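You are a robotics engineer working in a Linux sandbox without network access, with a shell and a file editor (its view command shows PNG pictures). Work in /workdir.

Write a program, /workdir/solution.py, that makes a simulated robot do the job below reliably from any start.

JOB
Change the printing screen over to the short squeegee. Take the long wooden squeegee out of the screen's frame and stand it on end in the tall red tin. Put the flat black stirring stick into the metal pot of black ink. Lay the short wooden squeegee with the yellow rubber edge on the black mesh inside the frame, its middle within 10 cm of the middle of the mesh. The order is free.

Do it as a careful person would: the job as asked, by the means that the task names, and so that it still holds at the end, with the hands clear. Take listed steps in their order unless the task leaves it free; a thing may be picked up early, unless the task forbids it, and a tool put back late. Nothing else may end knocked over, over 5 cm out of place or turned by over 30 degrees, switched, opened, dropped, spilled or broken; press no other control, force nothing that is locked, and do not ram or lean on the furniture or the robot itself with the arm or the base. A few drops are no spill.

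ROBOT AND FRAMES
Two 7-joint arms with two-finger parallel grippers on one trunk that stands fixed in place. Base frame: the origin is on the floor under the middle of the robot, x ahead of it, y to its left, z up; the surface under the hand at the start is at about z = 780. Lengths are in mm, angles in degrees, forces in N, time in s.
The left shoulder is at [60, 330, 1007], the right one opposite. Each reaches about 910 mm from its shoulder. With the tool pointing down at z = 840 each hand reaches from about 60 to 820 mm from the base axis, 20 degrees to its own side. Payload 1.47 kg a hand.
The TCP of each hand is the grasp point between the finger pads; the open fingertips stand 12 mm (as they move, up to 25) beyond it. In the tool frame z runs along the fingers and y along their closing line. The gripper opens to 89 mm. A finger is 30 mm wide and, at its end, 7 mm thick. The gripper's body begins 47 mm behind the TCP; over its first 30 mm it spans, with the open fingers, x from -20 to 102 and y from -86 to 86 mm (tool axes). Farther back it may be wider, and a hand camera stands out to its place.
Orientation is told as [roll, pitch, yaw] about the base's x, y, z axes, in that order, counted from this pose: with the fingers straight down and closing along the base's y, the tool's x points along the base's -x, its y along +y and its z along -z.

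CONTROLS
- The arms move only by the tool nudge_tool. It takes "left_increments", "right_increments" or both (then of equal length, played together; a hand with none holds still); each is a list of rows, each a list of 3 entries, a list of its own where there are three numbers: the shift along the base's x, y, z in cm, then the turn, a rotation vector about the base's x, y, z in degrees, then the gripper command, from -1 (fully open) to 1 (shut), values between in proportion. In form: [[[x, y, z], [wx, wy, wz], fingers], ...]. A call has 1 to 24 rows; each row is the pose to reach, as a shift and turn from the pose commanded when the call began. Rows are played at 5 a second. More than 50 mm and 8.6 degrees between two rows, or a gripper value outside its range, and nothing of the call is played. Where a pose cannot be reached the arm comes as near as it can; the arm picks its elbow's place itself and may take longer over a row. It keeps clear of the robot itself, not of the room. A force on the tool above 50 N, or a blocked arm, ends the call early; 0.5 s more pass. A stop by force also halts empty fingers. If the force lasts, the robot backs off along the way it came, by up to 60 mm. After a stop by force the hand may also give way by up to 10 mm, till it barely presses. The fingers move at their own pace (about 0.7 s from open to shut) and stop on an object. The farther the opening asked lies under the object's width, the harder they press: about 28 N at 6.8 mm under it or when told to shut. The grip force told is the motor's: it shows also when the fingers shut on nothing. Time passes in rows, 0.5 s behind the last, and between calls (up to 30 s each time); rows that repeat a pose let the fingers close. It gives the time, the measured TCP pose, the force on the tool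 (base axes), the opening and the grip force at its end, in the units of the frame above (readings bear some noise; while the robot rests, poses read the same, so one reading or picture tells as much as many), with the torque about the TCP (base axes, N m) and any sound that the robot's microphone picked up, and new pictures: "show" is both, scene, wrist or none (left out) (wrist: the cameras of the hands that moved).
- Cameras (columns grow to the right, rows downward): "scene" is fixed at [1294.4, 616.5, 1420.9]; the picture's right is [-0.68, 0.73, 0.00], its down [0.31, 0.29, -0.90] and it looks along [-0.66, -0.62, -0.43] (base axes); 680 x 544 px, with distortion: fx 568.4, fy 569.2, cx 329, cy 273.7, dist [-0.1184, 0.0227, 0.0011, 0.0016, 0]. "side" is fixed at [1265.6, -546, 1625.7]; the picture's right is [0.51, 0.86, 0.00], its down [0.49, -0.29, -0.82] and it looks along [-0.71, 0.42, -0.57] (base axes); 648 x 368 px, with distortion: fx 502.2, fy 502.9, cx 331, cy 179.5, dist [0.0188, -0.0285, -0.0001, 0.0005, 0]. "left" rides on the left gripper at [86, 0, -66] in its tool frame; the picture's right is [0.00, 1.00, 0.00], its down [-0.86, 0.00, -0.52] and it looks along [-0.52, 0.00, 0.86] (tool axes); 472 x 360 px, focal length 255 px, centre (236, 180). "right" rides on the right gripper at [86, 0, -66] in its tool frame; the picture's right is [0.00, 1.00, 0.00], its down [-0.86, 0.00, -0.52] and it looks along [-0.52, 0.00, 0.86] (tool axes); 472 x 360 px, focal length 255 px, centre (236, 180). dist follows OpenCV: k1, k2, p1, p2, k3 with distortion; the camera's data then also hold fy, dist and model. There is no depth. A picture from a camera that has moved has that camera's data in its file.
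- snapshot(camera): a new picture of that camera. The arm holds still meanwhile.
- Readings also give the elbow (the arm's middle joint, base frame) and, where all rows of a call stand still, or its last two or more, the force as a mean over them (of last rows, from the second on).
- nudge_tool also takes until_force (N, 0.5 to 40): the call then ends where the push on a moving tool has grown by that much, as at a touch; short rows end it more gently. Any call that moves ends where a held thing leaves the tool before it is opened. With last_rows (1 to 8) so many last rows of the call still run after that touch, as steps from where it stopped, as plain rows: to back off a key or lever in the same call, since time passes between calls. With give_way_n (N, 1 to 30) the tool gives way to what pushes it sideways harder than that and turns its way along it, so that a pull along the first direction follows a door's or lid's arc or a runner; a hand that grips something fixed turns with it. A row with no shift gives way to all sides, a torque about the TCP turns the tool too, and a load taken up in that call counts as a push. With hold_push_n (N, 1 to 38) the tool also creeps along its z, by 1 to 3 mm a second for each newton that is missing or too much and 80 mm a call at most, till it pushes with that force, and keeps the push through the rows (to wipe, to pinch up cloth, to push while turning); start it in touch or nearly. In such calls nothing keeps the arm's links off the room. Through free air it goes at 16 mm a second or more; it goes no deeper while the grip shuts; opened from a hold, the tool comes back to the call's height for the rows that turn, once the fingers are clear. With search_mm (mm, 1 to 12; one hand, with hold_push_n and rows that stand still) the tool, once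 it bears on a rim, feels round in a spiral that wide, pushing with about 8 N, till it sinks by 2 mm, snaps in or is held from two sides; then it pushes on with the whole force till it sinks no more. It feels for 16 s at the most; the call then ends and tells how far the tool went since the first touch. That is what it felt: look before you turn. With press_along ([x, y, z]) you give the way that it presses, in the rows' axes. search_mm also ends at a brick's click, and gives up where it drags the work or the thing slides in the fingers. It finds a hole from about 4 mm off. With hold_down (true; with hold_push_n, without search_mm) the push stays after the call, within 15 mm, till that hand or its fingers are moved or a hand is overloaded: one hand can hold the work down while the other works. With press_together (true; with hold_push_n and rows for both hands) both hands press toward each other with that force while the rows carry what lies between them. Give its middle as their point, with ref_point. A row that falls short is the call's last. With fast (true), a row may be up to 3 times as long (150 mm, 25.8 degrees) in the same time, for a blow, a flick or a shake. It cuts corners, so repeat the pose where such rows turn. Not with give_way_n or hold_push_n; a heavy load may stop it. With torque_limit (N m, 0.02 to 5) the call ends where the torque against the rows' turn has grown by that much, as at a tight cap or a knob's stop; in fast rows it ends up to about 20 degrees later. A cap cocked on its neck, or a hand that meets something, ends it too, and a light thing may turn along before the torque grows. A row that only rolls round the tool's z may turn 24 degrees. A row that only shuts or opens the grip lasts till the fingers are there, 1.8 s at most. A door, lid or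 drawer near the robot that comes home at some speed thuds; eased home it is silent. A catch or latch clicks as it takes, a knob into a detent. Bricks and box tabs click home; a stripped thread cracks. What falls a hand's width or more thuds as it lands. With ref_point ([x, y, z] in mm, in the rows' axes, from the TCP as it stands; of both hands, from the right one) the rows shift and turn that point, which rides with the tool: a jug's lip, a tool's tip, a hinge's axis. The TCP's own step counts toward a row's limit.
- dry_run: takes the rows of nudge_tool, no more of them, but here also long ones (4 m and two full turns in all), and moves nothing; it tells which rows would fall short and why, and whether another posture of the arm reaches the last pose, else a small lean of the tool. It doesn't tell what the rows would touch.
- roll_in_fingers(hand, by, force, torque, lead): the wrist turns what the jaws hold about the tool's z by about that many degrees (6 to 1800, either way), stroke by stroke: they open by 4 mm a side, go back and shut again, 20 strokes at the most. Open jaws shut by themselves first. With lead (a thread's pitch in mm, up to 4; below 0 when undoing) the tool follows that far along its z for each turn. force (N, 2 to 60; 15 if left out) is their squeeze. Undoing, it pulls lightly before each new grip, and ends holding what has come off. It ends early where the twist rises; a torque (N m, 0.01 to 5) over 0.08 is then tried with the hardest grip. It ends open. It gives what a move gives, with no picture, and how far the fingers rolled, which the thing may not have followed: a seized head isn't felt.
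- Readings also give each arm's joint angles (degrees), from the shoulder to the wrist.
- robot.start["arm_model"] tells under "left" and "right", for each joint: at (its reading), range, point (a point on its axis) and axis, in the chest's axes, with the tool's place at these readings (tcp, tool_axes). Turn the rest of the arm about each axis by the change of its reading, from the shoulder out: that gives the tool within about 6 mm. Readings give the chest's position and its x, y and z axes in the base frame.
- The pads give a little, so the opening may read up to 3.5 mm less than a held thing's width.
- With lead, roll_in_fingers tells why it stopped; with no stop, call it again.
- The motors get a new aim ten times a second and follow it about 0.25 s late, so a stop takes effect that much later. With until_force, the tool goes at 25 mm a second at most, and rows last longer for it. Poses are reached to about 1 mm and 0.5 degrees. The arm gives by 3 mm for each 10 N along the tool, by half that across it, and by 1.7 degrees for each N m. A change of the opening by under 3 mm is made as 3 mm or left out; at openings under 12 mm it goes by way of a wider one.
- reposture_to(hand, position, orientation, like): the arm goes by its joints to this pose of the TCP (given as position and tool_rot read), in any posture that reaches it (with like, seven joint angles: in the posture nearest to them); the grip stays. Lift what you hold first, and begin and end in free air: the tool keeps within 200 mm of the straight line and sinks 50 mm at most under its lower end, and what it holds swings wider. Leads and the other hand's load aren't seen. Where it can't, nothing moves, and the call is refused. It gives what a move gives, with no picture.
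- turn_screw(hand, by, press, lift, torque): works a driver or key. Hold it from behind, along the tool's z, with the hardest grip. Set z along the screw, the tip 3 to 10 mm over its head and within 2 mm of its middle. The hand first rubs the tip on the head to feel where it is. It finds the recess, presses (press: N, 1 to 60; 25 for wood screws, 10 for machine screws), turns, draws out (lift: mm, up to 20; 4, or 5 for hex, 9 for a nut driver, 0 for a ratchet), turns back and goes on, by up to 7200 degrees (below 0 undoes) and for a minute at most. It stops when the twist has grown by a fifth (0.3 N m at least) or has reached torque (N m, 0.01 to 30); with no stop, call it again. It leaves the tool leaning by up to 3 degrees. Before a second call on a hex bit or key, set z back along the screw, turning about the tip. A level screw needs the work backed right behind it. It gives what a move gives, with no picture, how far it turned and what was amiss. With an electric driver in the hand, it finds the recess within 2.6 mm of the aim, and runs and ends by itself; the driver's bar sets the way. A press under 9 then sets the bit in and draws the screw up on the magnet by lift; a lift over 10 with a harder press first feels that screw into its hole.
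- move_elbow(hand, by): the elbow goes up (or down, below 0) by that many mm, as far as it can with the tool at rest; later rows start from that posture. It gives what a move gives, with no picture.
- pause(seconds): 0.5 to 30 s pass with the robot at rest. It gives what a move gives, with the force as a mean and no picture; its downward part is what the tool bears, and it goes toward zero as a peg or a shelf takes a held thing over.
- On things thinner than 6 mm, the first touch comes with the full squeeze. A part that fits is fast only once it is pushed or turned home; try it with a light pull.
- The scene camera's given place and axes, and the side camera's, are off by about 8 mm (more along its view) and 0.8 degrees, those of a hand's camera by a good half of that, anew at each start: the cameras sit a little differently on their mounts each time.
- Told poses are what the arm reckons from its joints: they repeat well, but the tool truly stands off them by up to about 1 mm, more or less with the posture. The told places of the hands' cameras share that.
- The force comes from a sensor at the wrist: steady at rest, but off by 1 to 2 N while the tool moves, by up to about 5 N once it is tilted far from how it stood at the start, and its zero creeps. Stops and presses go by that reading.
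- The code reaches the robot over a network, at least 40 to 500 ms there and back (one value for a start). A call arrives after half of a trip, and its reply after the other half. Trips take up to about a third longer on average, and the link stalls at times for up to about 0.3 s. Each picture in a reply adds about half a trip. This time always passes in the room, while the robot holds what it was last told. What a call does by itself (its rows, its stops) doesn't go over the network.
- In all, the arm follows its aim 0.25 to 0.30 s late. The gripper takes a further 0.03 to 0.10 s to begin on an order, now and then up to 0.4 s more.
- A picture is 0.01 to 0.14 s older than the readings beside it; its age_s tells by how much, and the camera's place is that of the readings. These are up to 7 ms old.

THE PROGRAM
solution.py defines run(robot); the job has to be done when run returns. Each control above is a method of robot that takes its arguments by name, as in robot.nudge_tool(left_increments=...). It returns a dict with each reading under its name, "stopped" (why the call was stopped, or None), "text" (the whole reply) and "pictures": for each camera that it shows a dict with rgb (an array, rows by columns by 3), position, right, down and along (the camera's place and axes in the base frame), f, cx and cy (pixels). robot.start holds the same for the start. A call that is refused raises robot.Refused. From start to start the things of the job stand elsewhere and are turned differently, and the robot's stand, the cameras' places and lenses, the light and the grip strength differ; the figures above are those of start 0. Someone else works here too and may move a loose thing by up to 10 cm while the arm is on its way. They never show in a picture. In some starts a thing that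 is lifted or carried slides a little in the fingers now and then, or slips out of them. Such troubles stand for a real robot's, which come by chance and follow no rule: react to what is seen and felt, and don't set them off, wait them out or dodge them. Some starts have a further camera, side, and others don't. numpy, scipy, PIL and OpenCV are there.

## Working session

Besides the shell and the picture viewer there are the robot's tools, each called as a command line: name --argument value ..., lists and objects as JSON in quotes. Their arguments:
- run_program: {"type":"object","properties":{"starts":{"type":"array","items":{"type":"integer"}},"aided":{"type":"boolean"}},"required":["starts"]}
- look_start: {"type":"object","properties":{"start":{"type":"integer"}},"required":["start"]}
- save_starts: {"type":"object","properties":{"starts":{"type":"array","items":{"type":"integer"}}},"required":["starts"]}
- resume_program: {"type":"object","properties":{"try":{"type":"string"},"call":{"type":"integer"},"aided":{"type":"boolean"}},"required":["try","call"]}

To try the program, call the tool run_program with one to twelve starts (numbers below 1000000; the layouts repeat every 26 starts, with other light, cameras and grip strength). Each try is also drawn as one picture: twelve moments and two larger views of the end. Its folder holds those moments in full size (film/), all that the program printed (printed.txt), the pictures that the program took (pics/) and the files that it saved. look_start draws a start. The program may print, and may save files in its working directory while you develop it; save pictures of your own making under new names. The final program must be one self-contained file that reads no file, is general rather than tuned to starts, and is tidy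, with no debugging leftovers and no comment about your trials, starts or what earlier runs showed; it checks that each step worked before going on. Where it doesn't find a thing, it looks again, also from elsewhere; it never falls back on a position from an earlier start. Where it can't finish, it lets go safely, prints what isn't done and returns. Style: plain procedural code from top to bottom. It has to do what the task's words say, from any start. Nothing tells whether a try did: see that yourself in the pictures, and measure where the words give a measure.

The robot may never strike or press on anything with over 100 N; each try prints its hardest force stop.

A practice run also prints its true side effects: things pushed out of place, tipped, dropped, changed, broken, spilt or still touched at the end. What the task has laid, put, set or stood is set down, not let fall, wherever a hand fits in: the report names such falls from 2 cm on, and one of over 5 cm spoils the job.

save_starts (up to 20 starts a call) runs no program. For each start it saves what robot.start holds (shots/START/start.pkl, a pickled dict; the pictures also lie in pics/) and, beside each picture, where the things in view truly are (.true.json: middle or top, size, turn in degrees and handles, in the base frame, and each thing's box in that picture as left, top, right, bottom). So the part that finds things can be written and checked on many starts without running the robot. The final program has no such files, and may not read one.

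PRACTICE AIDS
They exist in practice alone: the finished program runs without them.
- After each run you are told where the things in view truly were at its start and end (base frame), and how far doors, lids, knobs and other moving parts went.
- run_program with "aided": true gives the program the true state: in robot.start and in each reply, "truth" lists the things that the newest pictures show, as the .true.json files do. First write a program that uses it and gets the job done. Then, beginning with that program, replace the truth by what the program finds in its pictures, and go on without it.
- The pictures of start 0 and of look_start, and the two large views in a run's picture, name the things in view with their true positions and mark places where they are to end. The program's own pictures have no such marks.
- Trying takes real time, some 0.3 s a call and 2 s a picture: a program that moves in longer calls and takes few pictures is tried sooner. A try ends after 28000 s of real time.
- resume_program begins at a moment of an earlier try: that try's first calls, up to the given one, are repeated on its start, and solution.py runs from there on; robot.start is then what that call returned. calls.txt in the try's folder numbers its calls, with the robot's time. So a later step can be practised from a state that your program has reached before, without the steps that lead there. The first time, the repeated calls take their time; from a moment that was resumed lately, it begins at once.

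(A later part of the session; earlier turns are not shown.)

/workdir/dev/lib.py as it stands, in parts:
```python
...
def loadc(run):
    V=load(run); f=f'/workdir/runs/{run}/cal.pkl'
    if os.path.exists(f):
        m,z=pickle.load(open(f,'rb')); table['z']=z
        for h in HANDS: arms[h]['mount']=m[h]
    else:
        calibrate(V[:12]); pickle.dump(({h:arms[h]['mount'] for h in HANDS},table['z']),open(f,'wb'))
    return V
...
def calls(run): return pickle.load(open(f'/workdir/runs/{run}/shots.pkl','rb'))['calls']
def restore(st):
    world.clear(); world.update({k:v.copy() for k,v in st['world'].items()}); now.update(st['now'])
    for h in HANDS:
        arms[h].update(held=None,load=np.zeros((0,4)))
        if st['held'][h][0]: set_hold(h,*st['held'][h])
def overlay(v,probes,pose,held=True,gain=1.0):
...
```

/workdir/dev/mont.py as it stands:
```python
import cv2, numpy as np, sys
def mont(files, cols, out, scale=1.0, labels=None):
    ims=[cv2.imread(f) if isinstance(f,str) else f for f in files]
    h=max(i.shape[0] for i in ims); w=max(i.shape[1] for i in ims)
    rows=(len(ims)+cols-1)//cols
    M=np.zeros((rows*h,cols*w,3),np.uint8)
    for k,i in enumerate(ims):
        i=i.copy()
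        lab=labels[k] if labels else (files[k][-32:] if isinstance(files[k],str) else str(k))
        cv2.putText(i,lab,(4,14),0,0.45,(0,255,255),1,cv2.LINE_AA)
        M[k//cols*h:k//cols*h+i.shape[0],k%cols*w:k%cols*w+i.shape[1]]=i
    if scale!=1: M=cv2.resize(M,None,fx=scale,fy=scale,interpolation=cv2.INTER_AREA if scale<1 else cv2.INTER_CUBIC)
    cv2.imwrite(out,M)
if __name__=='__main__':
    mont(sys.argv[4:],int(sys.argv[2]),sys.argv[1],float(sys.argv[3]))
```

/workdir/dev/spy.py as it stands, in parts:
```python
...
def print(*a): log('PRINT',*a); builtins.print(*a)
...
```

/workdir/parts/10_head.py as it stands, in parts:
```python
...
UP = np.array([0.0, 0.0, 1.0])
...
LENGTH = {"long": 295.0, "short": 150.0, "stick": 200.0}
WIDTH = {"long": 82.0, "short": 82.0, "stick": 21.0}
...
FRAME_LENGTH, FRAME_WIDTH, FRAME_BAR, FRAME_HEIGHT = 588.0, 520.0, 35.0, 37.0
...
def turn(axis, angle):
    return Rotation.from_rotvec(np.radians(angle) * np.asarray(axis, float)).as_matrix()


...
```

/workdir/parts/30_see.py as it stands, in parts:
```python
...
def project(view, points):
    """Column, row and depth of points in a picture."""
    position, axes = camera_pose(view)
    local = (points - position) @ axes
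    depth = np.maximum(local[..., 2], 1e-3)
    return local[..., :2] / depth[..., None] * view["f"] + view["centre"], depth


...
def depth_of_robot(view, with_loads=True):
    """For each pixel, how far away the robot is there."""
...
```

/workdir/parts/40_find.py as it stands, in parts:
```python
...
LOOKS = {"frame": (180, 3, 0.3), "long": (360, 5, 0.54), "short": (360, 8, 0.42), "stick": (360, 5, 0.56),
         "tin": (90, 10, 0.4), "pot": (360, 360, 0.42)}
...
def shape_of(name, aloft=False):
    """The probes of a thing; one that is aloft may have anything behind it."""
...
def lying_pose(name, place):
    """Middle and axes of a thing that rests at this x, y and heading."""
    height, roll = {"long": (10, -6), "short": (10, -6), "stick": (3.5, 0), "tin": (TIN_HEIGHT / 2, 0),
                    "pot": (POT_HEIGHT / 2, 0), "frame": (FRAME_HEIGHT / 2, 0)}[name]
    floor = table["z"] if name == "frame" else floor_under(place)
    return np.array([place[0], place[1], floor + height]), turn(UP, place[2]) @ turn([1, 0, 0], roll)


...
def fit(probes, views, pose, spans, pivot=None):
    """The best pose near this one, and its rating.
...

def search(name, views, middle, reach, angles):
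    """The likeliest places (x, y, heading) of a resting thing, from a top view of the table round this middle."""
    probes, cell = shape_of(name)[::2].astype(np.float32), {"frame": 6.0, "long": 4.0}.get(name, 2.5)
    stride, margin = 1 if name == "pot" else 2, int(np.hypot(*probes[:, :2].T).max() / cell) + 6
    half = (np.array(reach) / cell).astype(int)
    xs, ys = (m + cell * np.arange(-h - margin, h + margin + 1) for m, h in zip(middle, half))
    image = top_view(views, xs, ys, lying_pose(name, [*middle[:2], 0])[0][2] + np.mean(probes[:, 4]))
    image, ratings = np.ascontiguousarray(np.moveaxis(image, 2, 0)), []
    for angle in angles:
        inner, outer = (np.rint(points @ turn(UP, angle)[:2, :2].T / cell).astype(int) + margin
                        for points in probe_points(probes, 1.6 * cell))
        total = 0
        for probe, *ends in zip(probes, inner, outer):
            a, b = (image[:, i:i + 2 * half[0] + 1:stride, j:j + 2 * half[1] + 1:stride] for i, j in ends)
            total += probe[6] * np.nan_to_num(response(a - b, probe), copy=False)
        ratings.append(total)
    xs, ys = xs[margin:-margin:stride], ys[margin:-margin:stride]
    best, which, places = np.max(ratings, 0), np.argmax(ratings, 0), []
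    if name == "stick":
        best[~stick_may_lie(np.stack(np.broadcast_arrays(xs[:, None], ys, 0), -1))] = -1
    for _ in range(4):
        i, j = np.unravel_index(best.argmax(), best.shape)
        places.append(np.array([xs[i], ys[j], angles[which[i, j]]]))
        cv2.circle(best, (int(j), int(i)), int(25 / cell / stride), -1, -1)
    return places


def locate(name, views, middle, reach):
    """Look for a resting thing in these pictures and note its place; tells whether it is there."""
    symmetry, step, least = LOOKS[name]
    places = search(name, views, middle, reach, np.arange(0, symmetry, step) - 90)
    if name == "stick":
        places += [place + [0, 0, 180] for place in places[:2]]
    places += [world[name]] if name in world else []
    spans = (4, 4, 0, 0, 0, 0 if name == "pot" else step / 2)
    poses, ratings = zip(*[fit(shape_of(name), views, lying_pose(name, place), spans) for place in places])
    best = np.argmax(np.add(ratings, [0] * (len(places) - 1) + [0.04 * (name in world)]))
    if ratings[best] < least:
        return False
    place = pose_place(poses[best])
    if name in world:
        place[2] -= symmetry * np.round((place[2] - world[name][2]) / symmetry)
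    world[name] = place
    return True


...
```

run_program --starts '[24,25,26,27,28,29,30,31,32,33]' --aided true

```text
start 24: the program ran to its end; ended at 195 s after 127 calls; force stops 0; side effects: short squeegee was dropped, not set down; short squeegee was let fall 15 cm into its place; picture: runs/014_start24/film.png
truly, at the start (base frame, mm): long squeegee middle [634.0, -2.0, 796.0], turned -90.0 degrees; red tool tin middle [301.0, -507.0, 865.0], turned -142.0 degrees; black ink stirrer middle [375.0, 59.0, 783.0], turned -167.0 degrees; black ink pot middle [410.0, 246.0, 823.0], turned 140.0 degrees; short squeegee middle [374.0, -145.0, 790.0], turned -90.0 degrees; screen mesh top [810.0, -2.0, 786.0], turned -90.0 degrees
truly, at the end (base frame, mm): long squeegee middle [631.0, -3.0, 796.0], turned -90.0 degrees; red tool tin middle [301.0, -507.0, 865.0], turned -142.0 degrees; black ink stirrer middle [540.0, 38.0, 820.0], turned -176.0 degrees; black ink pot middle [410.0, 246.0, 823.0], turned 140.0 degrees; short squeegee middle [700.0, -114.0, 801.0], turned -94.0 degrees; screen mesh top [810.0, -2.0, 786.0], turned -90.0 degrees; lid middle [777.0, -416.0, 1008.0], turned 4.0 degrees
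truly, parts that move: printing screen turns from 0 (shut) to 100 (open) degrees: -0 at the start, -0 to -0 on the way, -0 at the end
Setback: dropped on purpose.
The stirring stick is no longer in the hand.
Setback: dropped on purpose.
The short squeegee is no longer in the hand.
Setback: the long squeegee has slipped out of the hand.
The long squeegee is no longer in the hand.

start 25: the program ran to its end; ended at 190 s after 113 calls; force stops 0; side effects: squeegee is still touched; short squeegee was dropped, not set down; short squeegee was let fall 11 cm into its place; picture: runs/014_start25/film.png
truly, at the start (base frame, mm): long squeegee middle [584.0, 98.0, 796.0], turned -90.0 degrees; red tool tin middle [382.0, -466.0, 865.0], turned 113.0 degrees; black ink stirrer middle [363.0, 201.0, 783.0], turned 174.0 degrees; black ink pot middle [413.0, 341.0, 823.0], turned -144.0 degrees; short squeegee middle [324.0, -45.0, 790.0], turned -90.0 degrees; screen mesh top [760.0, 98.0, 786.0], turned -90.0 degrees
truly, at the end (base frame, mm): long squeegee middle [583.0, 93.0, 1036.0], turned -90.0 degrees; red tool tin middle [382.0, -466.0, 865.0], turned 113.0 degrees; black ink stirrer middle [301.0, 278.0, 783.0], turned 178.0 degrees; black ink pot middle [413.0, 341.0, 823.0], turned -144.0 degrees; short squeegee middle [672.0, -51.0, 796.0], turned -141.0 degrees; screen mesh top [760.0, 98.0, 786.0], turned -90.0 degrees; printing screen middle [764.0, 97.0, 797.0], turned to -0.0 degrees (shut 0.0, open 100.0); carrier bag on the print bed middle [742.0, 107.0, 780.0], its own corners [[541.0, 386.0, 780.0], [543.0, -174.0, 780.0], [943.0, -172.0, 780.0], [941.0, 388.0, 780.0]], 100% lying open
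truly, parts that move: printing screen turns from 0 (shut) to 100 (open) degrees: -0 at the start, -0 to -0 on the way, -0 at the end
Setback: the stirring stick has moved.
Setback: dropped on purpose.
The short squeegee is no longer in the hand.
Setback: the hand can't reach into the red tin.

start 26: the program ran to its end; ended at 235 s after 130 calls; force stops 0; side effects: none; picture: runs/014_start26/film.png
truly, at the start (base frame, mm): long squeegee middle [634.0, 148.0, 796.0], turned -90.0 degrees; red tool tin middle [439.0, -365.0, 865.0], turned -91.0 degrees; black ink stirrer middle [407.0, 129.0, 783.0], turned 6.0 degrees; black ink pot middle [467.0, 242.0, 823.0], turned 32.0 degrees; short squeegee middle [374.0, 5.0, 790.0], turned -90.0 degrees; screen mesh top [810.0, 148.0, 786.0], turned -90.0 degrees
truly, at the end (base frame, mm): long squeegee middle [755.0, 9.0, 816.0], turned -73.0 degrees; red tool tin middle [439.0, -365.0, 865.0], turned -91.0 degrees; black ink stirrer middle [456.0, 111.0, 806.0], turned 6.0 degrees; black ink pot middle [467.0, 242.0, 823.0], turned 32.0 degrees; short squeegee middle [381.0, 5.0, 790.0], turned -89.0 degrees; screen mesh top [810.0, 148.0, 786.0], turned -90.0 degrees
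truly, parts that move: printing screen turns from 0 (shut) to 100 (open) degrees: -0 at the start, -0 to -0 on the way, -0 at the end
Setback: dropped on purpose.
The stirring stick is no longer in the hand.
Setback: the short squeegee has slipped out of the hand.
The short squeegee is no longer in the hand.
Setback: dropped on purpose.
The long squeegee is no longer in the hand.

start 27: the program ran to its end; ended at 206 s after 120 calls; force stops 0; side effects: squeegee is still touched; short squeegee was dropped, not set down; short squeegee was let fall 11 cm into its place; picture: runs/014_start27/film.png
truly, at the start (base frame, mm): long squeegee middle [584.0, 48.0, 796.0], turned -90.0 degrees; red tool tin middle [246.0, -400.0, 865.0], turned 7.0 degrees; black ink stirrer middle [310.0, 100.0, 783.0], turned -90.0 degrees; black ink pot middle [411.0, 167.0, 823.0], turned 89.0 degrees; short squeegee middle [324.0, -95.0, 790.0], turned -90.0 degrees; screen mesh top [760.0, 48.0, 786.0], turned -90.0 degrees
truly, at the end (base frame, mm): long squeegee middle [585.0, 59.0, 951.0], turned -90.0 degrees; red tool tin middle [246.0, -400.0, 865.0], turned 7.0 degrees; black ink stirrer middle [518.0, 39.0, 790.0], turned -90.0 degrees; black ink pot middle [411.0, 167.0, 823.0], turned 89.0 degrees; short squeegee middle [581.0, -105.0, 796.0], turned -88.0 degrees; screen mesh top [760.0, 48.0, 786.0], turned -90.0 degrees; printing screen middle [764.0, 48.0, 797.0], turned to -0.0 degrees (shut 0.0, open 100.0); carrier bag on the print bed middle [742.0, 57.0, 780.0], its own corners [[541.0, 336.0, 780.0], [543.0, -224.0, 780.0], [943.0, -222.0, 780.0], [941.0, 338.0, 780.0]], 100% lying open
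truly, parts that move: printing screen turns from 0 (shut) to 100 (open) degrees: -0 at the start, -0 to -0 on the way, -0 at the end
Setback: dropped on purpose.
The stirring stick is no longer in the hand.
Setback: dropped on purpose.
The short squeegee is no longer in the hand.
Setback: the hand can't reach into the red tin.

start 28: the program ran to its end; ended at 206 s after 126 calls; force stops 0; side effects: none; picture: runs/014_start28/film.png
truly, at the start (base frame, mm): long squeegee middle [634.0, 48.0, 796.0], turned -90.0 degrees; red tool tin middle [308.0, -467.0, 865.0], turned 151.0 degrees; black ink stirrer middle [366.0, 123.0, 783.0], turned -95.0 degrees; black ink pot middle [460.0, 68.0, 823.0], turned 94.0 degrees; short squeegee middle [374.0, -95.0, 790.0], turned -90.0 degrees; screen mesh top [810.0, 48.0, 786.0], turned -90.0 degrees
truly, at the end (base frame, mm): long squeegee middle [633.0, 51.0, 796.0], turned -85.0 degrees; red tool tin middle [308.0, -467.0, 865.0], turned 151.0 degrees; black ink stirrer middle [569.0, -64.0, 790.0], turned -93.0 degrees; black ink pot middle [460.0, 68.0, 823.0], turned 94.0 degrees; short squeegee middle [376.0, -93.0, 790.0], turned -90.0 degrees; screen mesh top [810.0, 48.0, 786.0], turned -90.0 degrees; lid middle [777.0, -366.0, 1008.0], turned 4.0 degrees; black rag middle [584.0, -300.0, 789.0], its own corners [[515.0, -353.0, 780.0], [650.0, -358.0, 780.0], [656.0, -234.0, 780.0], [502.0, -236.0, 784.0]], 74% lying open; large thinner bottle middle [777.0, -366.0, 896.0], turned 4.0 degrees
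truly, parts that move: printing screen turns from 0 (shut) to 100 (open) degrees: -0 at the start, -0 to -0 on the way, -0 at the end
Setback: dropped on purpose.
The stirring stick is no longer in the hand.
Setback: the short squeegee has slipped out of the hand.
The short squeegee is no longer in the hand.
Setback: the hand with the long squeegee was stopped.
The long squeegee is no longer in the hand.

start 29: the program ran to its end; ended at 182 s after 103 calls; force stops 0; side effects: none; picture: runs/014_start29/film.png
truly, at the start (base frame, mm): long squeegee middle [584.0, 48.0, 796.0], turned -90.0 degrees; red tool tin middle [362.0, -310.0, 865.0], turned -169.0 degrees; black ink stirrer middle [412.0, -51.0, 783.0], turned -89.0 degrees; black ink pot middle [410.0, 129.0, 823.0], turned -54.0 degrees; short squeegee middle [324.0, -95.0, 790.0], turned -90.0 degrees; screen mesh top [760.0, 48.0, 786.0], turned -90.0 degrees
truly, at the end (base frame, mm): long squeegee middle [639.0, -156.0, 823.0], turned -103.0 degrees; red tool tin middle [362.0, -310.0, 865.0], turned -169.0 degrees; black ink stirrer middle [389.0, -114.0, 783.0], turned -87.0 degrees; black ink pot middle [410.0, 129.0, 823.0], turned -54.0 degrees; short squeegee middle [324.0, -95.0, 790.0], turned -90.0 degrees; screen mesh top [760.0, 48.0, 786.0], turned -90.0 degrees; lid middle [727.0, -366.0, 1008.0], turned 4.0 degrees; black rag middle [534.0, -300.0, 789.0], its own corners [[465.0, -353.0, 780.0], [600.0, -358.0, 780.0], [607.0, -230.0, 780.0], [452.0, -236.0, 784.0]], 75% lying open; large thinner bottle middle [727.0, -366.0, 896.0], turned 4.0 degrees; red ink pot middle [515.0, -415.0, 828.0], turned -10.0 degrees
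truly, parts that move: printing screen turns from 0 (shut) to 100 (open) degrees: -0 at the start, -0 to -0 on the way, -0 at the end
Setback: the stirring stick has moved.
Setback: there is no room to grasp the short squeegee.
Setback: dropped on purpose.
The long squeegee is no longer in the hand.

start 30: the program ran to its end; ended at 202 s after 122 calls; force stops 0; side effects: squeegee is still touched; short squeegee was dropped, not set down; short squeegee was let fall 9 cm into its place; picture: runs/014_start30/film.png
truly, at the start (base frame, mm): long squeegee middle [634.0, 48.0, 796.0], turned -90.0 degrees; red tool tin middle [335.0, -418.0, 865.0], turned -140.0 degrees; black ink stirrer middle [380.0, 135.0, 783.0], turned -9.0 degrees; black ink pot middle [430.0, 289.0, 823.0], turned -105.0 degrees; short squeegee middle [374.0, -95.0, 790.0], turned -90.0 degrees; screen mesh top [810.0, 48.0, 786.0], turned -90.0 degrees
truly, at the end (base frame, mm): long squeegee middle [633.0, 64.0, 1052.0], turned -89.0 degrees; red tool tin middle [335.0, -418.0, 865.0], turned -140.0 degrees; black ink stirrer middle [494.0, 133.0, 821.0], turned -1.0 degrees; black ink pot middle [430.0, 289.0, 823.0], turned -105.0 degrees; short squeegee middle [551.0, -97.0, 827.0], turned -62.0 degrees; screen mesh top [810.0, 48.0, 786.0], turned -90.0 degrees; printing screen middle [814.0, 48.0, 797.0], turned to -0.0 degrees (shut 0.0, open 100.0); carrier bag on the print bed middle [792.0, 57.0, 780.0], its own corners [[591.0, 336.0, 780.0], [593.0, -224.0, 780.0], [993.0, -222.0, 780.0], [991.0, 338.0, 780.0]], 100% lying open
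truly, parts that move: printing screen turns from 0 (shut) to 100 (open) degrees: -0 at the start, -0 to -0 on the way, -0 at the end
Setback: dropped on purpose.
The stirring stick is no longer in the hand.
Setback: dropped on purpose.
The short squeegee is no longer in the hand.
Setback: the hand can't reach into the red tin.

start 31: the program ran to its end; ended at 203 s after 125 calls; force stops 0; side effects: squeegee is still touched; short squeegee was dropped, not set down; short squeegee was let fall 10 cm into its place; picture: runs/014_start31/film.png
truly, at the start (base frame, mm): long squeegee middle [634.0, 48.0, 796.0], turned -90.0 degrees; red tool tin middle [419.0, -443.0, 865.0], turned 151.0 degrees; black ink stirrer middle [309.0, 232.0, 783.0], turned -69.0 degrees; black ink pot middle [460.0, 152.0, 823.0], turned 43.0 degrees; short squeegee middle [374.0, -95.0, 790.0], turned -90.0 degrees; screen mesh top [810.0, 48.0, 786.0], turned -90.0 degrees
truly, at the end (base frame, mm): long squeegee middle [633.0, 49.0, 1035.0], turned -89.0 degrees; red tool tin middle [419.0, -443.0, 865.0], turned 151.0 degrees; black ink stirrer middle [618.0, -101.0, 806.0], turned -41.0 degrees; black ink pot middle [460.0, 152.0, 823.0], turned 43.0 degrees; short squeegee middle [526.0, -90.0, 827.0], turned -42.0 degrees; screen mesh top [810.0, 48.0, 786.0], turned -90.0 degrees; printing screen middle [814.0, 48.0, 797.0], turned to -0.0 degrees (shut 0.0, open 100.0); carrier bag on the print bed middle [792.0, 57.0, 780.0], its own corners [[591.0, 336.0, 780.0], [593.0, -224.0, 780.0], [993.0, -222.0, 780.0], [991.0, 338.0, 780.0]], 100% lying open
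truly, parts that move: printing screen turns from 0 (shut) to 100 (open) degrees: -0 at the start, -0 to -0 on the way, -0 at the end
Setback: dropped on purpose.
The stirring stick is no longer in the hand.
Setback: dropped on purpose.
The short squeegee is no longer in the hand.
Setback: the hand can't reach into the red tin.

start 32: the program ran to its end; ended at 227 s after 127 calls; force stops 0; side effects: short squeegee was dropped, not set down; short squeegee was let fall 11 cm into its place; picture: runs/014_start32/film.png
truly, at the start (base frame, mm): long squeegee middle [584.0, 98.0, 796.0], turned -90.0 degrees; red tool tin middle [366.0, -408.0, 865.0], turned 12.0 degrees; black ink stirrer middle [232.0, 71.0, 783.0], turned -84.0 degrees; black ink pot middle [378.0, 323.0, 823.0], turned -47.0 degrees; short squeegee middle [324.0, -45.0, 790.0], turned -90.0 degrees; screen mesh top [760.0, 98.0, 786.0], turned -90.0 degrees
truly, at the end (base frame, mm): long squeegee middle [568.0, -182.0, 842.0], turned -92.0 degrees; red tool tin middle [366.0, -408.0, 865.0], turned 12.0 degrees; black ink stirrer middle [241.0, -7.0, 783.0], turned -84.0 degrees; black ink pot middle [378.0, 323.0, 823.0], turned -47.0 degrees; short squeegee middle [438.0, -66.0, 809.0], turned -91.0 degrees; screen mesh top [760.0, 98.0, 786.0], turned -90.0 degrees; lid middle [727.0, -316.0, 1008.0], turned 4.0 degrees; red ink pot middle [515.0, -365.0, 828.0], turned -10.0 degrees; black rag middle [534.0, -250.0, 789.0], its own corners [[465.0, -302.0, 780.0], [600.0, -308.0, 780.0], [606.0, -184.0, 780.0], [452.0, -186.0, 784.0]], 74% lying open; large thinner bottle middle [727.0, -316.0, 896.0], turned 4.0 degrees; green ink pot middle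 [632.0, -358.0, 828.0], turned -54.0 degrees
truly, parts that move: printing screen turns from 0 (shut) to 100 (open) degrees: -0 at the start, -0 to -0 on the way, -0 at the end
Setback: the stirring stick has moved.
Setback: dropped on purpose.
The short squeegee is no longer in the hand.
Setback: dropped on purpose.
The long squeegee is no longer in the hand.

start 33: the program ran to its end; ended at 192 s after 118 calls; force stops 0; side effects: short squeegee was dropped, not set down; short squeegee was let fall 17 cm into its place; picture: runs/014_start33/film.png
truly, at the start (base frame, mm): long squeegee middle [584.0, -2.0, 796.0], turned -90.0 degrees; red tool tin middle [253.0, -436.0, 865.0], turned 125.0 degrees; black ink stirrer middle [349.0, 131.0, 783.0], turned -171.0 degrees; black ink pot middle [375.0, 223.0, 823.0], turned -91.0 degrees; short squeegee middle [324.0, -145.0, 790.0], turned -90.0 degrees; screen mesh top [760.0, -2.0, 786.0], turned -90.0 degrees
truly, at the end (base frame, mm): long squeegee middle [574.0, -4.0, 796.0], turned -85.0 degrees; red tool tin middle [253.0, -436.0, 865.0], turned 125.0 degrees; black ink stirrer middle [307.0, 48.0, 783.0], turned -179.0 degrees; black ink pot middle [375.0, 223.0, 823.0], turned -91.0 degrees; short squeegee middle [697.0, -101.0, 796.0], turned -97.0 degrees; screen mesh top [760.0, -2.0, 786.0], turned -90.0 degrees; lid middle [727.0, -416.0, 1008.0], turned 4.0 degrees; black rag middle [534.0, -350.0, 789.0], its own corners [[465.0, -403.0, 780.0], [600.0, -408.0, 780.0], [606.0, -284.0, 780.0], [452.0, -286.0, 784.0]], 74% lying open
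truly, parts that move: printing screen turns from 0 (shut) to 100 (open) degrees: -0 at the start, -0 to -0 on the way, -0 at the end
Setback: the stirring stick has moved.
Setback: dropped on purpose.
The short squeegee is no longer in the hand.
Setback: the hand with the long squeegee was stopped.
The long squeegee is no longer in the hand.
```

```bash
cd /workdir && for r in runs/014_*; do echo == $r; grep -h -E "LANDED|GRASP long|left the tool" $r/log.txt | sed -E "s/'name': '[a-z ]*', //; s/'size': \[[0-9., ]*\], //; s/EXTRA.*//; s/q \[[^]]*\]//" | cut -c1-200; done
```

```text
== runs/014_start24
LANDED stick {'centre': [538.0, 39.0, 820.0], 'yaw': -174.0, 'tilt': 180, 'foot_top_z': [817.0, 824.0]}
LANDED short {'centre': [698.0, -114.0, 801.0], 'yaw': -95.0, 'tilt': 76, 'foot_top_z': [778.0, 824.0]}
GRASP long left [   0.  -103.4   42.     0. ]
115 174.9 nudge l [631.7 104.5 852.7] [ 0.  41.9 89.7]  Fz 0.0 w 0.0 STOP stopped in row 5 (left hand): the held thing left the tool  
LANDED long {'centre': [631.0, -3.0, 796.0], 'yaw': -90.0, 'tilt': 84, 'foot_top_z': [780.0, 813.0]}
== runs/014_start25
LANDED stick {'centre': [301.0, 278.0, 783.0], 'yaw': 178.0, 'tilt': 0, 'foot_top_z': [780.0, 787.0]}
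LANDED short {'centre': [628.0, -42.0, 806.0], 'yaw': -115.0, 'tilt': 66, 'foot_top_z': [779.0, 834.0]}
GRASP long left [   0.  -103.4   42.     0. ]
== runs/014_start26
LANDED stick {'centre': [456.0, 111.0, 806.0], 'yaw': 6.0, 'tilt': 13, 'foot_top_z': [780.0, 833.0]}
86 153.4 nudge l [373.6  12.1 854.9] [ 0.3 30.2 89.8]  Fz 0.4 w 0.0 STOP stopped in row 5 (left hand): the held thing left the tool  |short [381.   5. 790.] y-89.0 t84 [774.0, 806.0] inhand [-26.5  -7
LANDED short {'centre': [381.0, 5.0, 790.0], 'yaw': -89.0, 'tilt': 84, 'foot_top_z': [774.0, 806.0]}
GRASP long right [   1.  -103.4   42.     0. ]
LANDED long {'centre': [755.0, 9.0, 816.0], 'yaw': -73.0, 'tilt': 84, 'foot_top_z': [780.0, 852.0]}
== runs/014_start27
LANDED stick {'centre': [518.0, 39.0, 790.0], 'yaw': -90.0, 'tilt': 180, 'foot_top_z': [786.0, 793.0]}
LANDED short {'centre': [587.0, -80.0, 816.0], 'yaw': -101.0, 'tilt': 72, 'foot_top_z': [791.0, 842.0]}
GRASP long left [   0.  -103.4   42.     0. ]
== runs/014_start28
LANDED stick {'centre': [569.0, -64.0, 790.0], 'yaw': -93.0, 'tilt': 180, 'foot_top_z': [786.0, 793.0]}
86 137.9 nudge l [374.1 -91.8 850.3] [ 0.  15.3 89.7]  Fz 0.1 w 0.0 STOP stopped in row 5 (left hand): the held thing left the tool  
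LANDED short {'centre': [376.0, -93.0, 790.0], 'yaw': -90.0, 'tilt': 84, 'foot_top_z': [774.0, 806.0]}
GRASP long left [   0.  -103.4   42.     0. ]
115 185.7 nudge l [633.7 107.8 978.8] [-0.2 42.  90.1]  Fz -0.1 w 6.8 STOP stopped in row 18 (left hand): the held thing left the tool  |long [633.  51. 796.] y-85.0 t84 [780.0, 813.0] inhand [-80.1  
LANDED long {'centre': [633.0, 51.0, 796.0], 'yaw': -85.0, 'tilt': 84, 'foot_top_z': [780.0, 813.0]}
== runs/014_start29
LANDED stick {'centre': [389.0, -114.0, 783.0], 'yaw': -87.0, 'tilt': 0, 'foot_top_z': [780.0, 787.0]}
LANDED short {'centre': [324.0, -95.0, 790.0], 'yaw': -90.0, 'tilt': 84, 'foot_top_z': [774.0, 806.0]}
GRASP long right [   1.  -103.4   42.     0. ]
LANDED long {'centre': [639.0, -156.0, 823.0], 'yaw': -103.0, 'tilt': 87, 'foot_top_z': [783.0, 863.0]}
== runs/014_start30
LANDED stick {'centre': [494.0, 133.0, 821.0], 'yaw': 0.0, 'tilt': 89, 'foot_top_z': [774.0, 869.0]}
LANDED short {'centre': [550.0, -97.0, 827.0], 'yaw': -62.0, 'tilt': 84, 'foot_top_z': [811.0, 843.0]}
GRASP long left [   0.  -103.4   42.     0. ]
== runs/014_start31
LANDED stick {'centre': [591.0, 25.0, 817.0], 'yaw': -56.0, 'tilt': 174, 'foot_top_z': [806.0, 827.0]}
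LANDED short {'centre': [523.0, -89.0, 827.0], 'yaw': -34.0, 'tilt': 84, 'foot_top_z': [811.0, 843.0]}
GRASP long left [   0.  -103.4   42.     0. ]
== runs/014_start32
LANDED stick {'centre': [241.0, -7.0, 783.0], 'yaw': -84.0, 'tilt': 0, 'foot_top_z': [780.0, 787.0]}
LANDED short {'centre': [438.0, -66.0, 809.0], 'yaw': -91.0, 'tilt': 117, 'foot_top_z': [780.0, 839.0]}
GRASP long right [   1.  -103.4   42.     0. ]
LANDED long {'centre': [568.0, -182.0, 842.0], 'yaw': -92.0, 'tilt': 85, 'foot_top_z': [786.0, 899.0]}
== runs/014_start33
LANDED stick {'centre': [307.0, 48.0, 783.0], 'yaw': -179.0, 'tilt': 0, 'foot_top_z': [780.0, 787.0]}
LANDED short {'centre': [651.0, -95.0, 804.0], 'yaw': -108.0, 'tilt': 78, 'foot_top_z': [778.0, 830.0]}
GRASP long left [   0.  -103.4   42.     0. ]
107 171.0 nudge l [577.4  82.1 936. ] [-0.1 42.2 91.9]  Fz 0.4 w 40.5 STOP stopped in row 13 (left hand): the held thing left the tool  |long [574.  -4. 796.] y-85.0 t84 [780.0, 813.0] inhand [-30.4  
LANDED long {'centre': [574.0, -4.0, 796.0], 'yaw': -85.0, 'tilt': 84, 'foot_top_z': [780.0, 813.0]}
```

```bash
cd /workdir && python3 - <<'E'
def sub(p,a,b,n=1):
    s=open(p).read(); assert s.count(a)>=1,(p,a); open(p,'w').write(s.replace(a,b))
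sub('parts/40_find.py','''def search(name, views, middle, reach, angles):
    """The likeliest places (x, y, heading) of a resting thing, from a top view of the table round this middle."""
''','''def search(name, views, middle, reach, rise=0.0):
    """The likeliest places (x, y, heading) of a resting thing, from a top view of the table round this middle."""
    angles = np.arange(0, *LOOKS[name][:2]) - 90
''')
sub('parts/40_find.py','[0][2] + np.mean(probes[:, 4]))','[0][2] + np.mean(probes[:, 4]) + rise)')
sub('parts/40_find.py','places = search(name, views, middle, reach, np.arange(0, symmetry, step) - 90)','places = search(name, views, middle, reach)')
E
cat > dev/t_askew.py <<'E'
exec(open('/workdir/dev/lib.py').read())
def askew(name,views,middle,reach):
    probes=shape_of(name); D=[depth_of_robot(v) for v in views]; out=[]
    places=[p for rise in (5,30) for p in search(name,views,middle,reach,rise)]
    for place in places:
        flat=lying_pose(name,place)
        tilts=[(0,0,0),(0,0,FRAME_HEIGHT)]+[(r,p,0) for r in ((-22,0,22) if name!='stick' else (0,)) for p in (-20,-10,0,10,20) if r or p]
        for roll,pitch,rise in tilts:
            rise+=(abs(np.sin(np.radians(pitch)))*LENGTH[name]+abs(np.sin(np.radians(roll)))*WIDTH[name])/2
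            pose=flat[0]+rise*UP, flat[1]@turn([0,1,0],pitch)@turn([1,0,0],roll)
            out.append(fit(probes,views,pose,(8,6,4,6,3,4),pose[0]))
    out.sort(key=lambda o:-o[1])
    return out
ims=[]
for r in sorted(os.path.basename(p) for g in sys.argv[2].split(',') for p in glob.glob('/workdir/runs/'+g)):
    V=loadc(r)
    for kind,name,idx,arg,st in calls(r):
        if kind!='askew' or name not in sys.argv[1]: continue
        restore(st); vs=[V[i] for i in idx]; t=st['T'][name]; t0=time.time()
        out=askew(name,vs,*arg); dt=time.time()-t0
        (p,rt)=out[0]; wrong=max([o[1] for o in out if np.linalg.norm(o[0][0]-t['centre'])>30]+[0])
        flat=max(fit(shape_of(name),vs,lying_pose(name,pl),(4,4,0,0,0,3))[1] for pl in search(name,vs,*arg))
        print(r[4:],name,'z',t['centre'][2],'tilt',t['tilt'],'err',p[0]-t['centre'],'rating %.2f wrong %.2f flat %.2f'%(rt,wrong,flat),'pitch %.0f roll %.0f'%(np.degrees(np.arcsin(p[1][2,0])),np.degrees(np.arcsin(p[1][2,1]))),'%.1fs'%dt,flush=True)
        for v in vs[:1]:
            px,_=project(v,np.array(t['centre'])); im=overlay(v,shape_of(name),p,False,1.3)
            c=np.clip(px.astype(int),[110,110],[472-110,360-110]); ims.append(cv2.resize(im[c[1]-110:c[1]+110,c[0]-110:c[0]+110],None,fx=1.3,fy=1.3))
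while len(ims)%5: ims.append(ims[0]*0)
cv2.imwrite('/workdir/dev/o_%s.png'%sys.argv[1],np.vstack([np.hstack(ims[k:k+5]) for k in range(0,len(ims),5)]))
E
python3 dev/t_askew.py stick '014_*' & python3 dev/t_askew.py short,long '014_*' > /tmp/l.txt; wait; cat /tmp/l.txt
```

```text
start24 stick z 820.0 tilt 180 err [ 0.  -1.6 -0. ] rating 0.70 wrong 0.55 flat 0.52 pitch 0 roll 1 1.9s
start25 stick z 783.0 tilt 0 err [ 1.5 -0.8 -4.4] rating 0.68 wrong 0.68 flat 0.67 pitch 2 roll 2 1.9s
start26 stick z 806.0 tilt 13 err [ 0.3 -0.7 -0.9] rating 0.73 wrong 0.56 flat 0.55 pitch 12 roll -10 1.9s
start27 stick z 790.0 tilt 180 err [ 0.4 -0.7  2.3] rating 0.61 wrong 0.52 flat 0.60 pitch 2 roll 3 2.0s
start28 stick z 790.0 tilt 180 err [ 0.5 -0.3  2.2] rating 0.71 wrong 0.58 flat 0.70 pitch -1 roll -0 1.9s
start29 stick z 783.0 tilt 0 err [ 0.  -1.8  6.4] rating 0.54 wrong 0.50 flat 0.53 pitch 1 roll 1 1.8s
start30 stick z 821.0 tilt 89 err [-108.8 -224.5  -14.4] rating 0.54 wrong 0.54 flat 0.46 pitch 20 roll -8 1.9s
start31 stick z 817.0 tilt 174 err [ 0.9  0.2 -4.3] rating 0.62 wrong 0.54 flat 0.46 pitch -9 roll -0 1.9s
start32 stick z 783.0 tilt 0 err [-0.6 -1.9  1.4] rating 0.67 wrong 0.61 flat 0.66 pitch -2 roll 1 1.9s
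start33 stick z 783.0 tilt 0 err [ 0.6 -1.2  0.4] rating 0.58 wrong 0.53 flat 0.58 pitch -0 roll 2 2.0s
start24 short z 801.0 tilt 76 err [ 1.9 -0.8 -2.6] rating 0.65 wrong 0.43 flat 0.61 pitch 2 roll -12 5.3s
start24 long z 796.0 tilt 84 err [ 1.  -1.5  0.7] rating 0.72 wrong 0.65 flat 0.72 pitch -0 roll -5 7.3s
start25 short z 806.0 tilt 66 err [ 0.6 -0.2 -0.5] rating 0.66 wrong 0.39 flat 0.41 pitch 2 roll -22 5.0s
start26 short z 790.0 tilt 84 err [-0.6 -0.2 -0.9] rating 0.61 wrong 0.40 flat 0.60 pitch -1 roll -3 5.1s
start26 long z 816.0 tilt 84 err [-0.6 -0.6 -0.1] rating 0.72 wrong 0.63 flat 0.52 pitch 8 roll -4 8.3s
start27 short z 816.0 tilt 72 err [-0.5 -1.9  2.5] rating 0.50 wrong 0.38 flat 0.42 pitch 2 roll -13 4.9s
start28 short z 790.0 tilt 84 err [ 1.  -0.6 -2.3] rating 0.48 wrong 0.34 flat 0.47 pitch -0 roll -2 5.1s
start28 long z 796.0 tilt 84 err [-0.7 -2.3  4.5] rating 0.65 wrong 0.61 flat 0.64 pitch -0 roll -4 7.2s
start29 short z 790.0 tilt 84 err [ 1.  -0.7  0.5] rating 0.52 wrong 0.36 flat 0.52 pitch 0 roll -1 5.0s
start29 long z 823.0 tilt 87 err [-1.  -1.3  3.7] rating 0.64 wrong 0.50 flat 0.43 pitch 9 roll -1 7.5s
start30 short z 827.0 tilt 84 err [-0.5 -0.1  1.1] rating 0.44 wrong 0.39 flat 0.37 pitch -1 roll -1 4.4s
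start31 short z 827.0 tilt 84 err [ 0.7 -1.5 -1.5] rating 0.51 wrong 0.39 flat 0.37 pitch 1 roll -2 4.4s
start32 short z 809.0 tilt 117 err [ 0.3  0.5 -2.6] rating 0.56 wrong 0.42 flat 0.39 pitch -1 roll 26 4.5s
start32 long z 842.0 tilt 85 err [ 1.1  0.7 -1.3] rating 0.66 wrong 0.55 flat 0.50 pitch 16 roll -1 6.5s
start33 short z 804.0 tilt 78 err [-1.  -0.3  1. ] rating 0.63 wrong 0.41 flat 0.58 pitch 7 roll -12 4.3s
start33 long z 796.0 tilt 84 err [-0.9 -0.1  2.5] rating 0.71 wrong 0.64 flat 0.71 pitch 0 roll -5 6.3s
```

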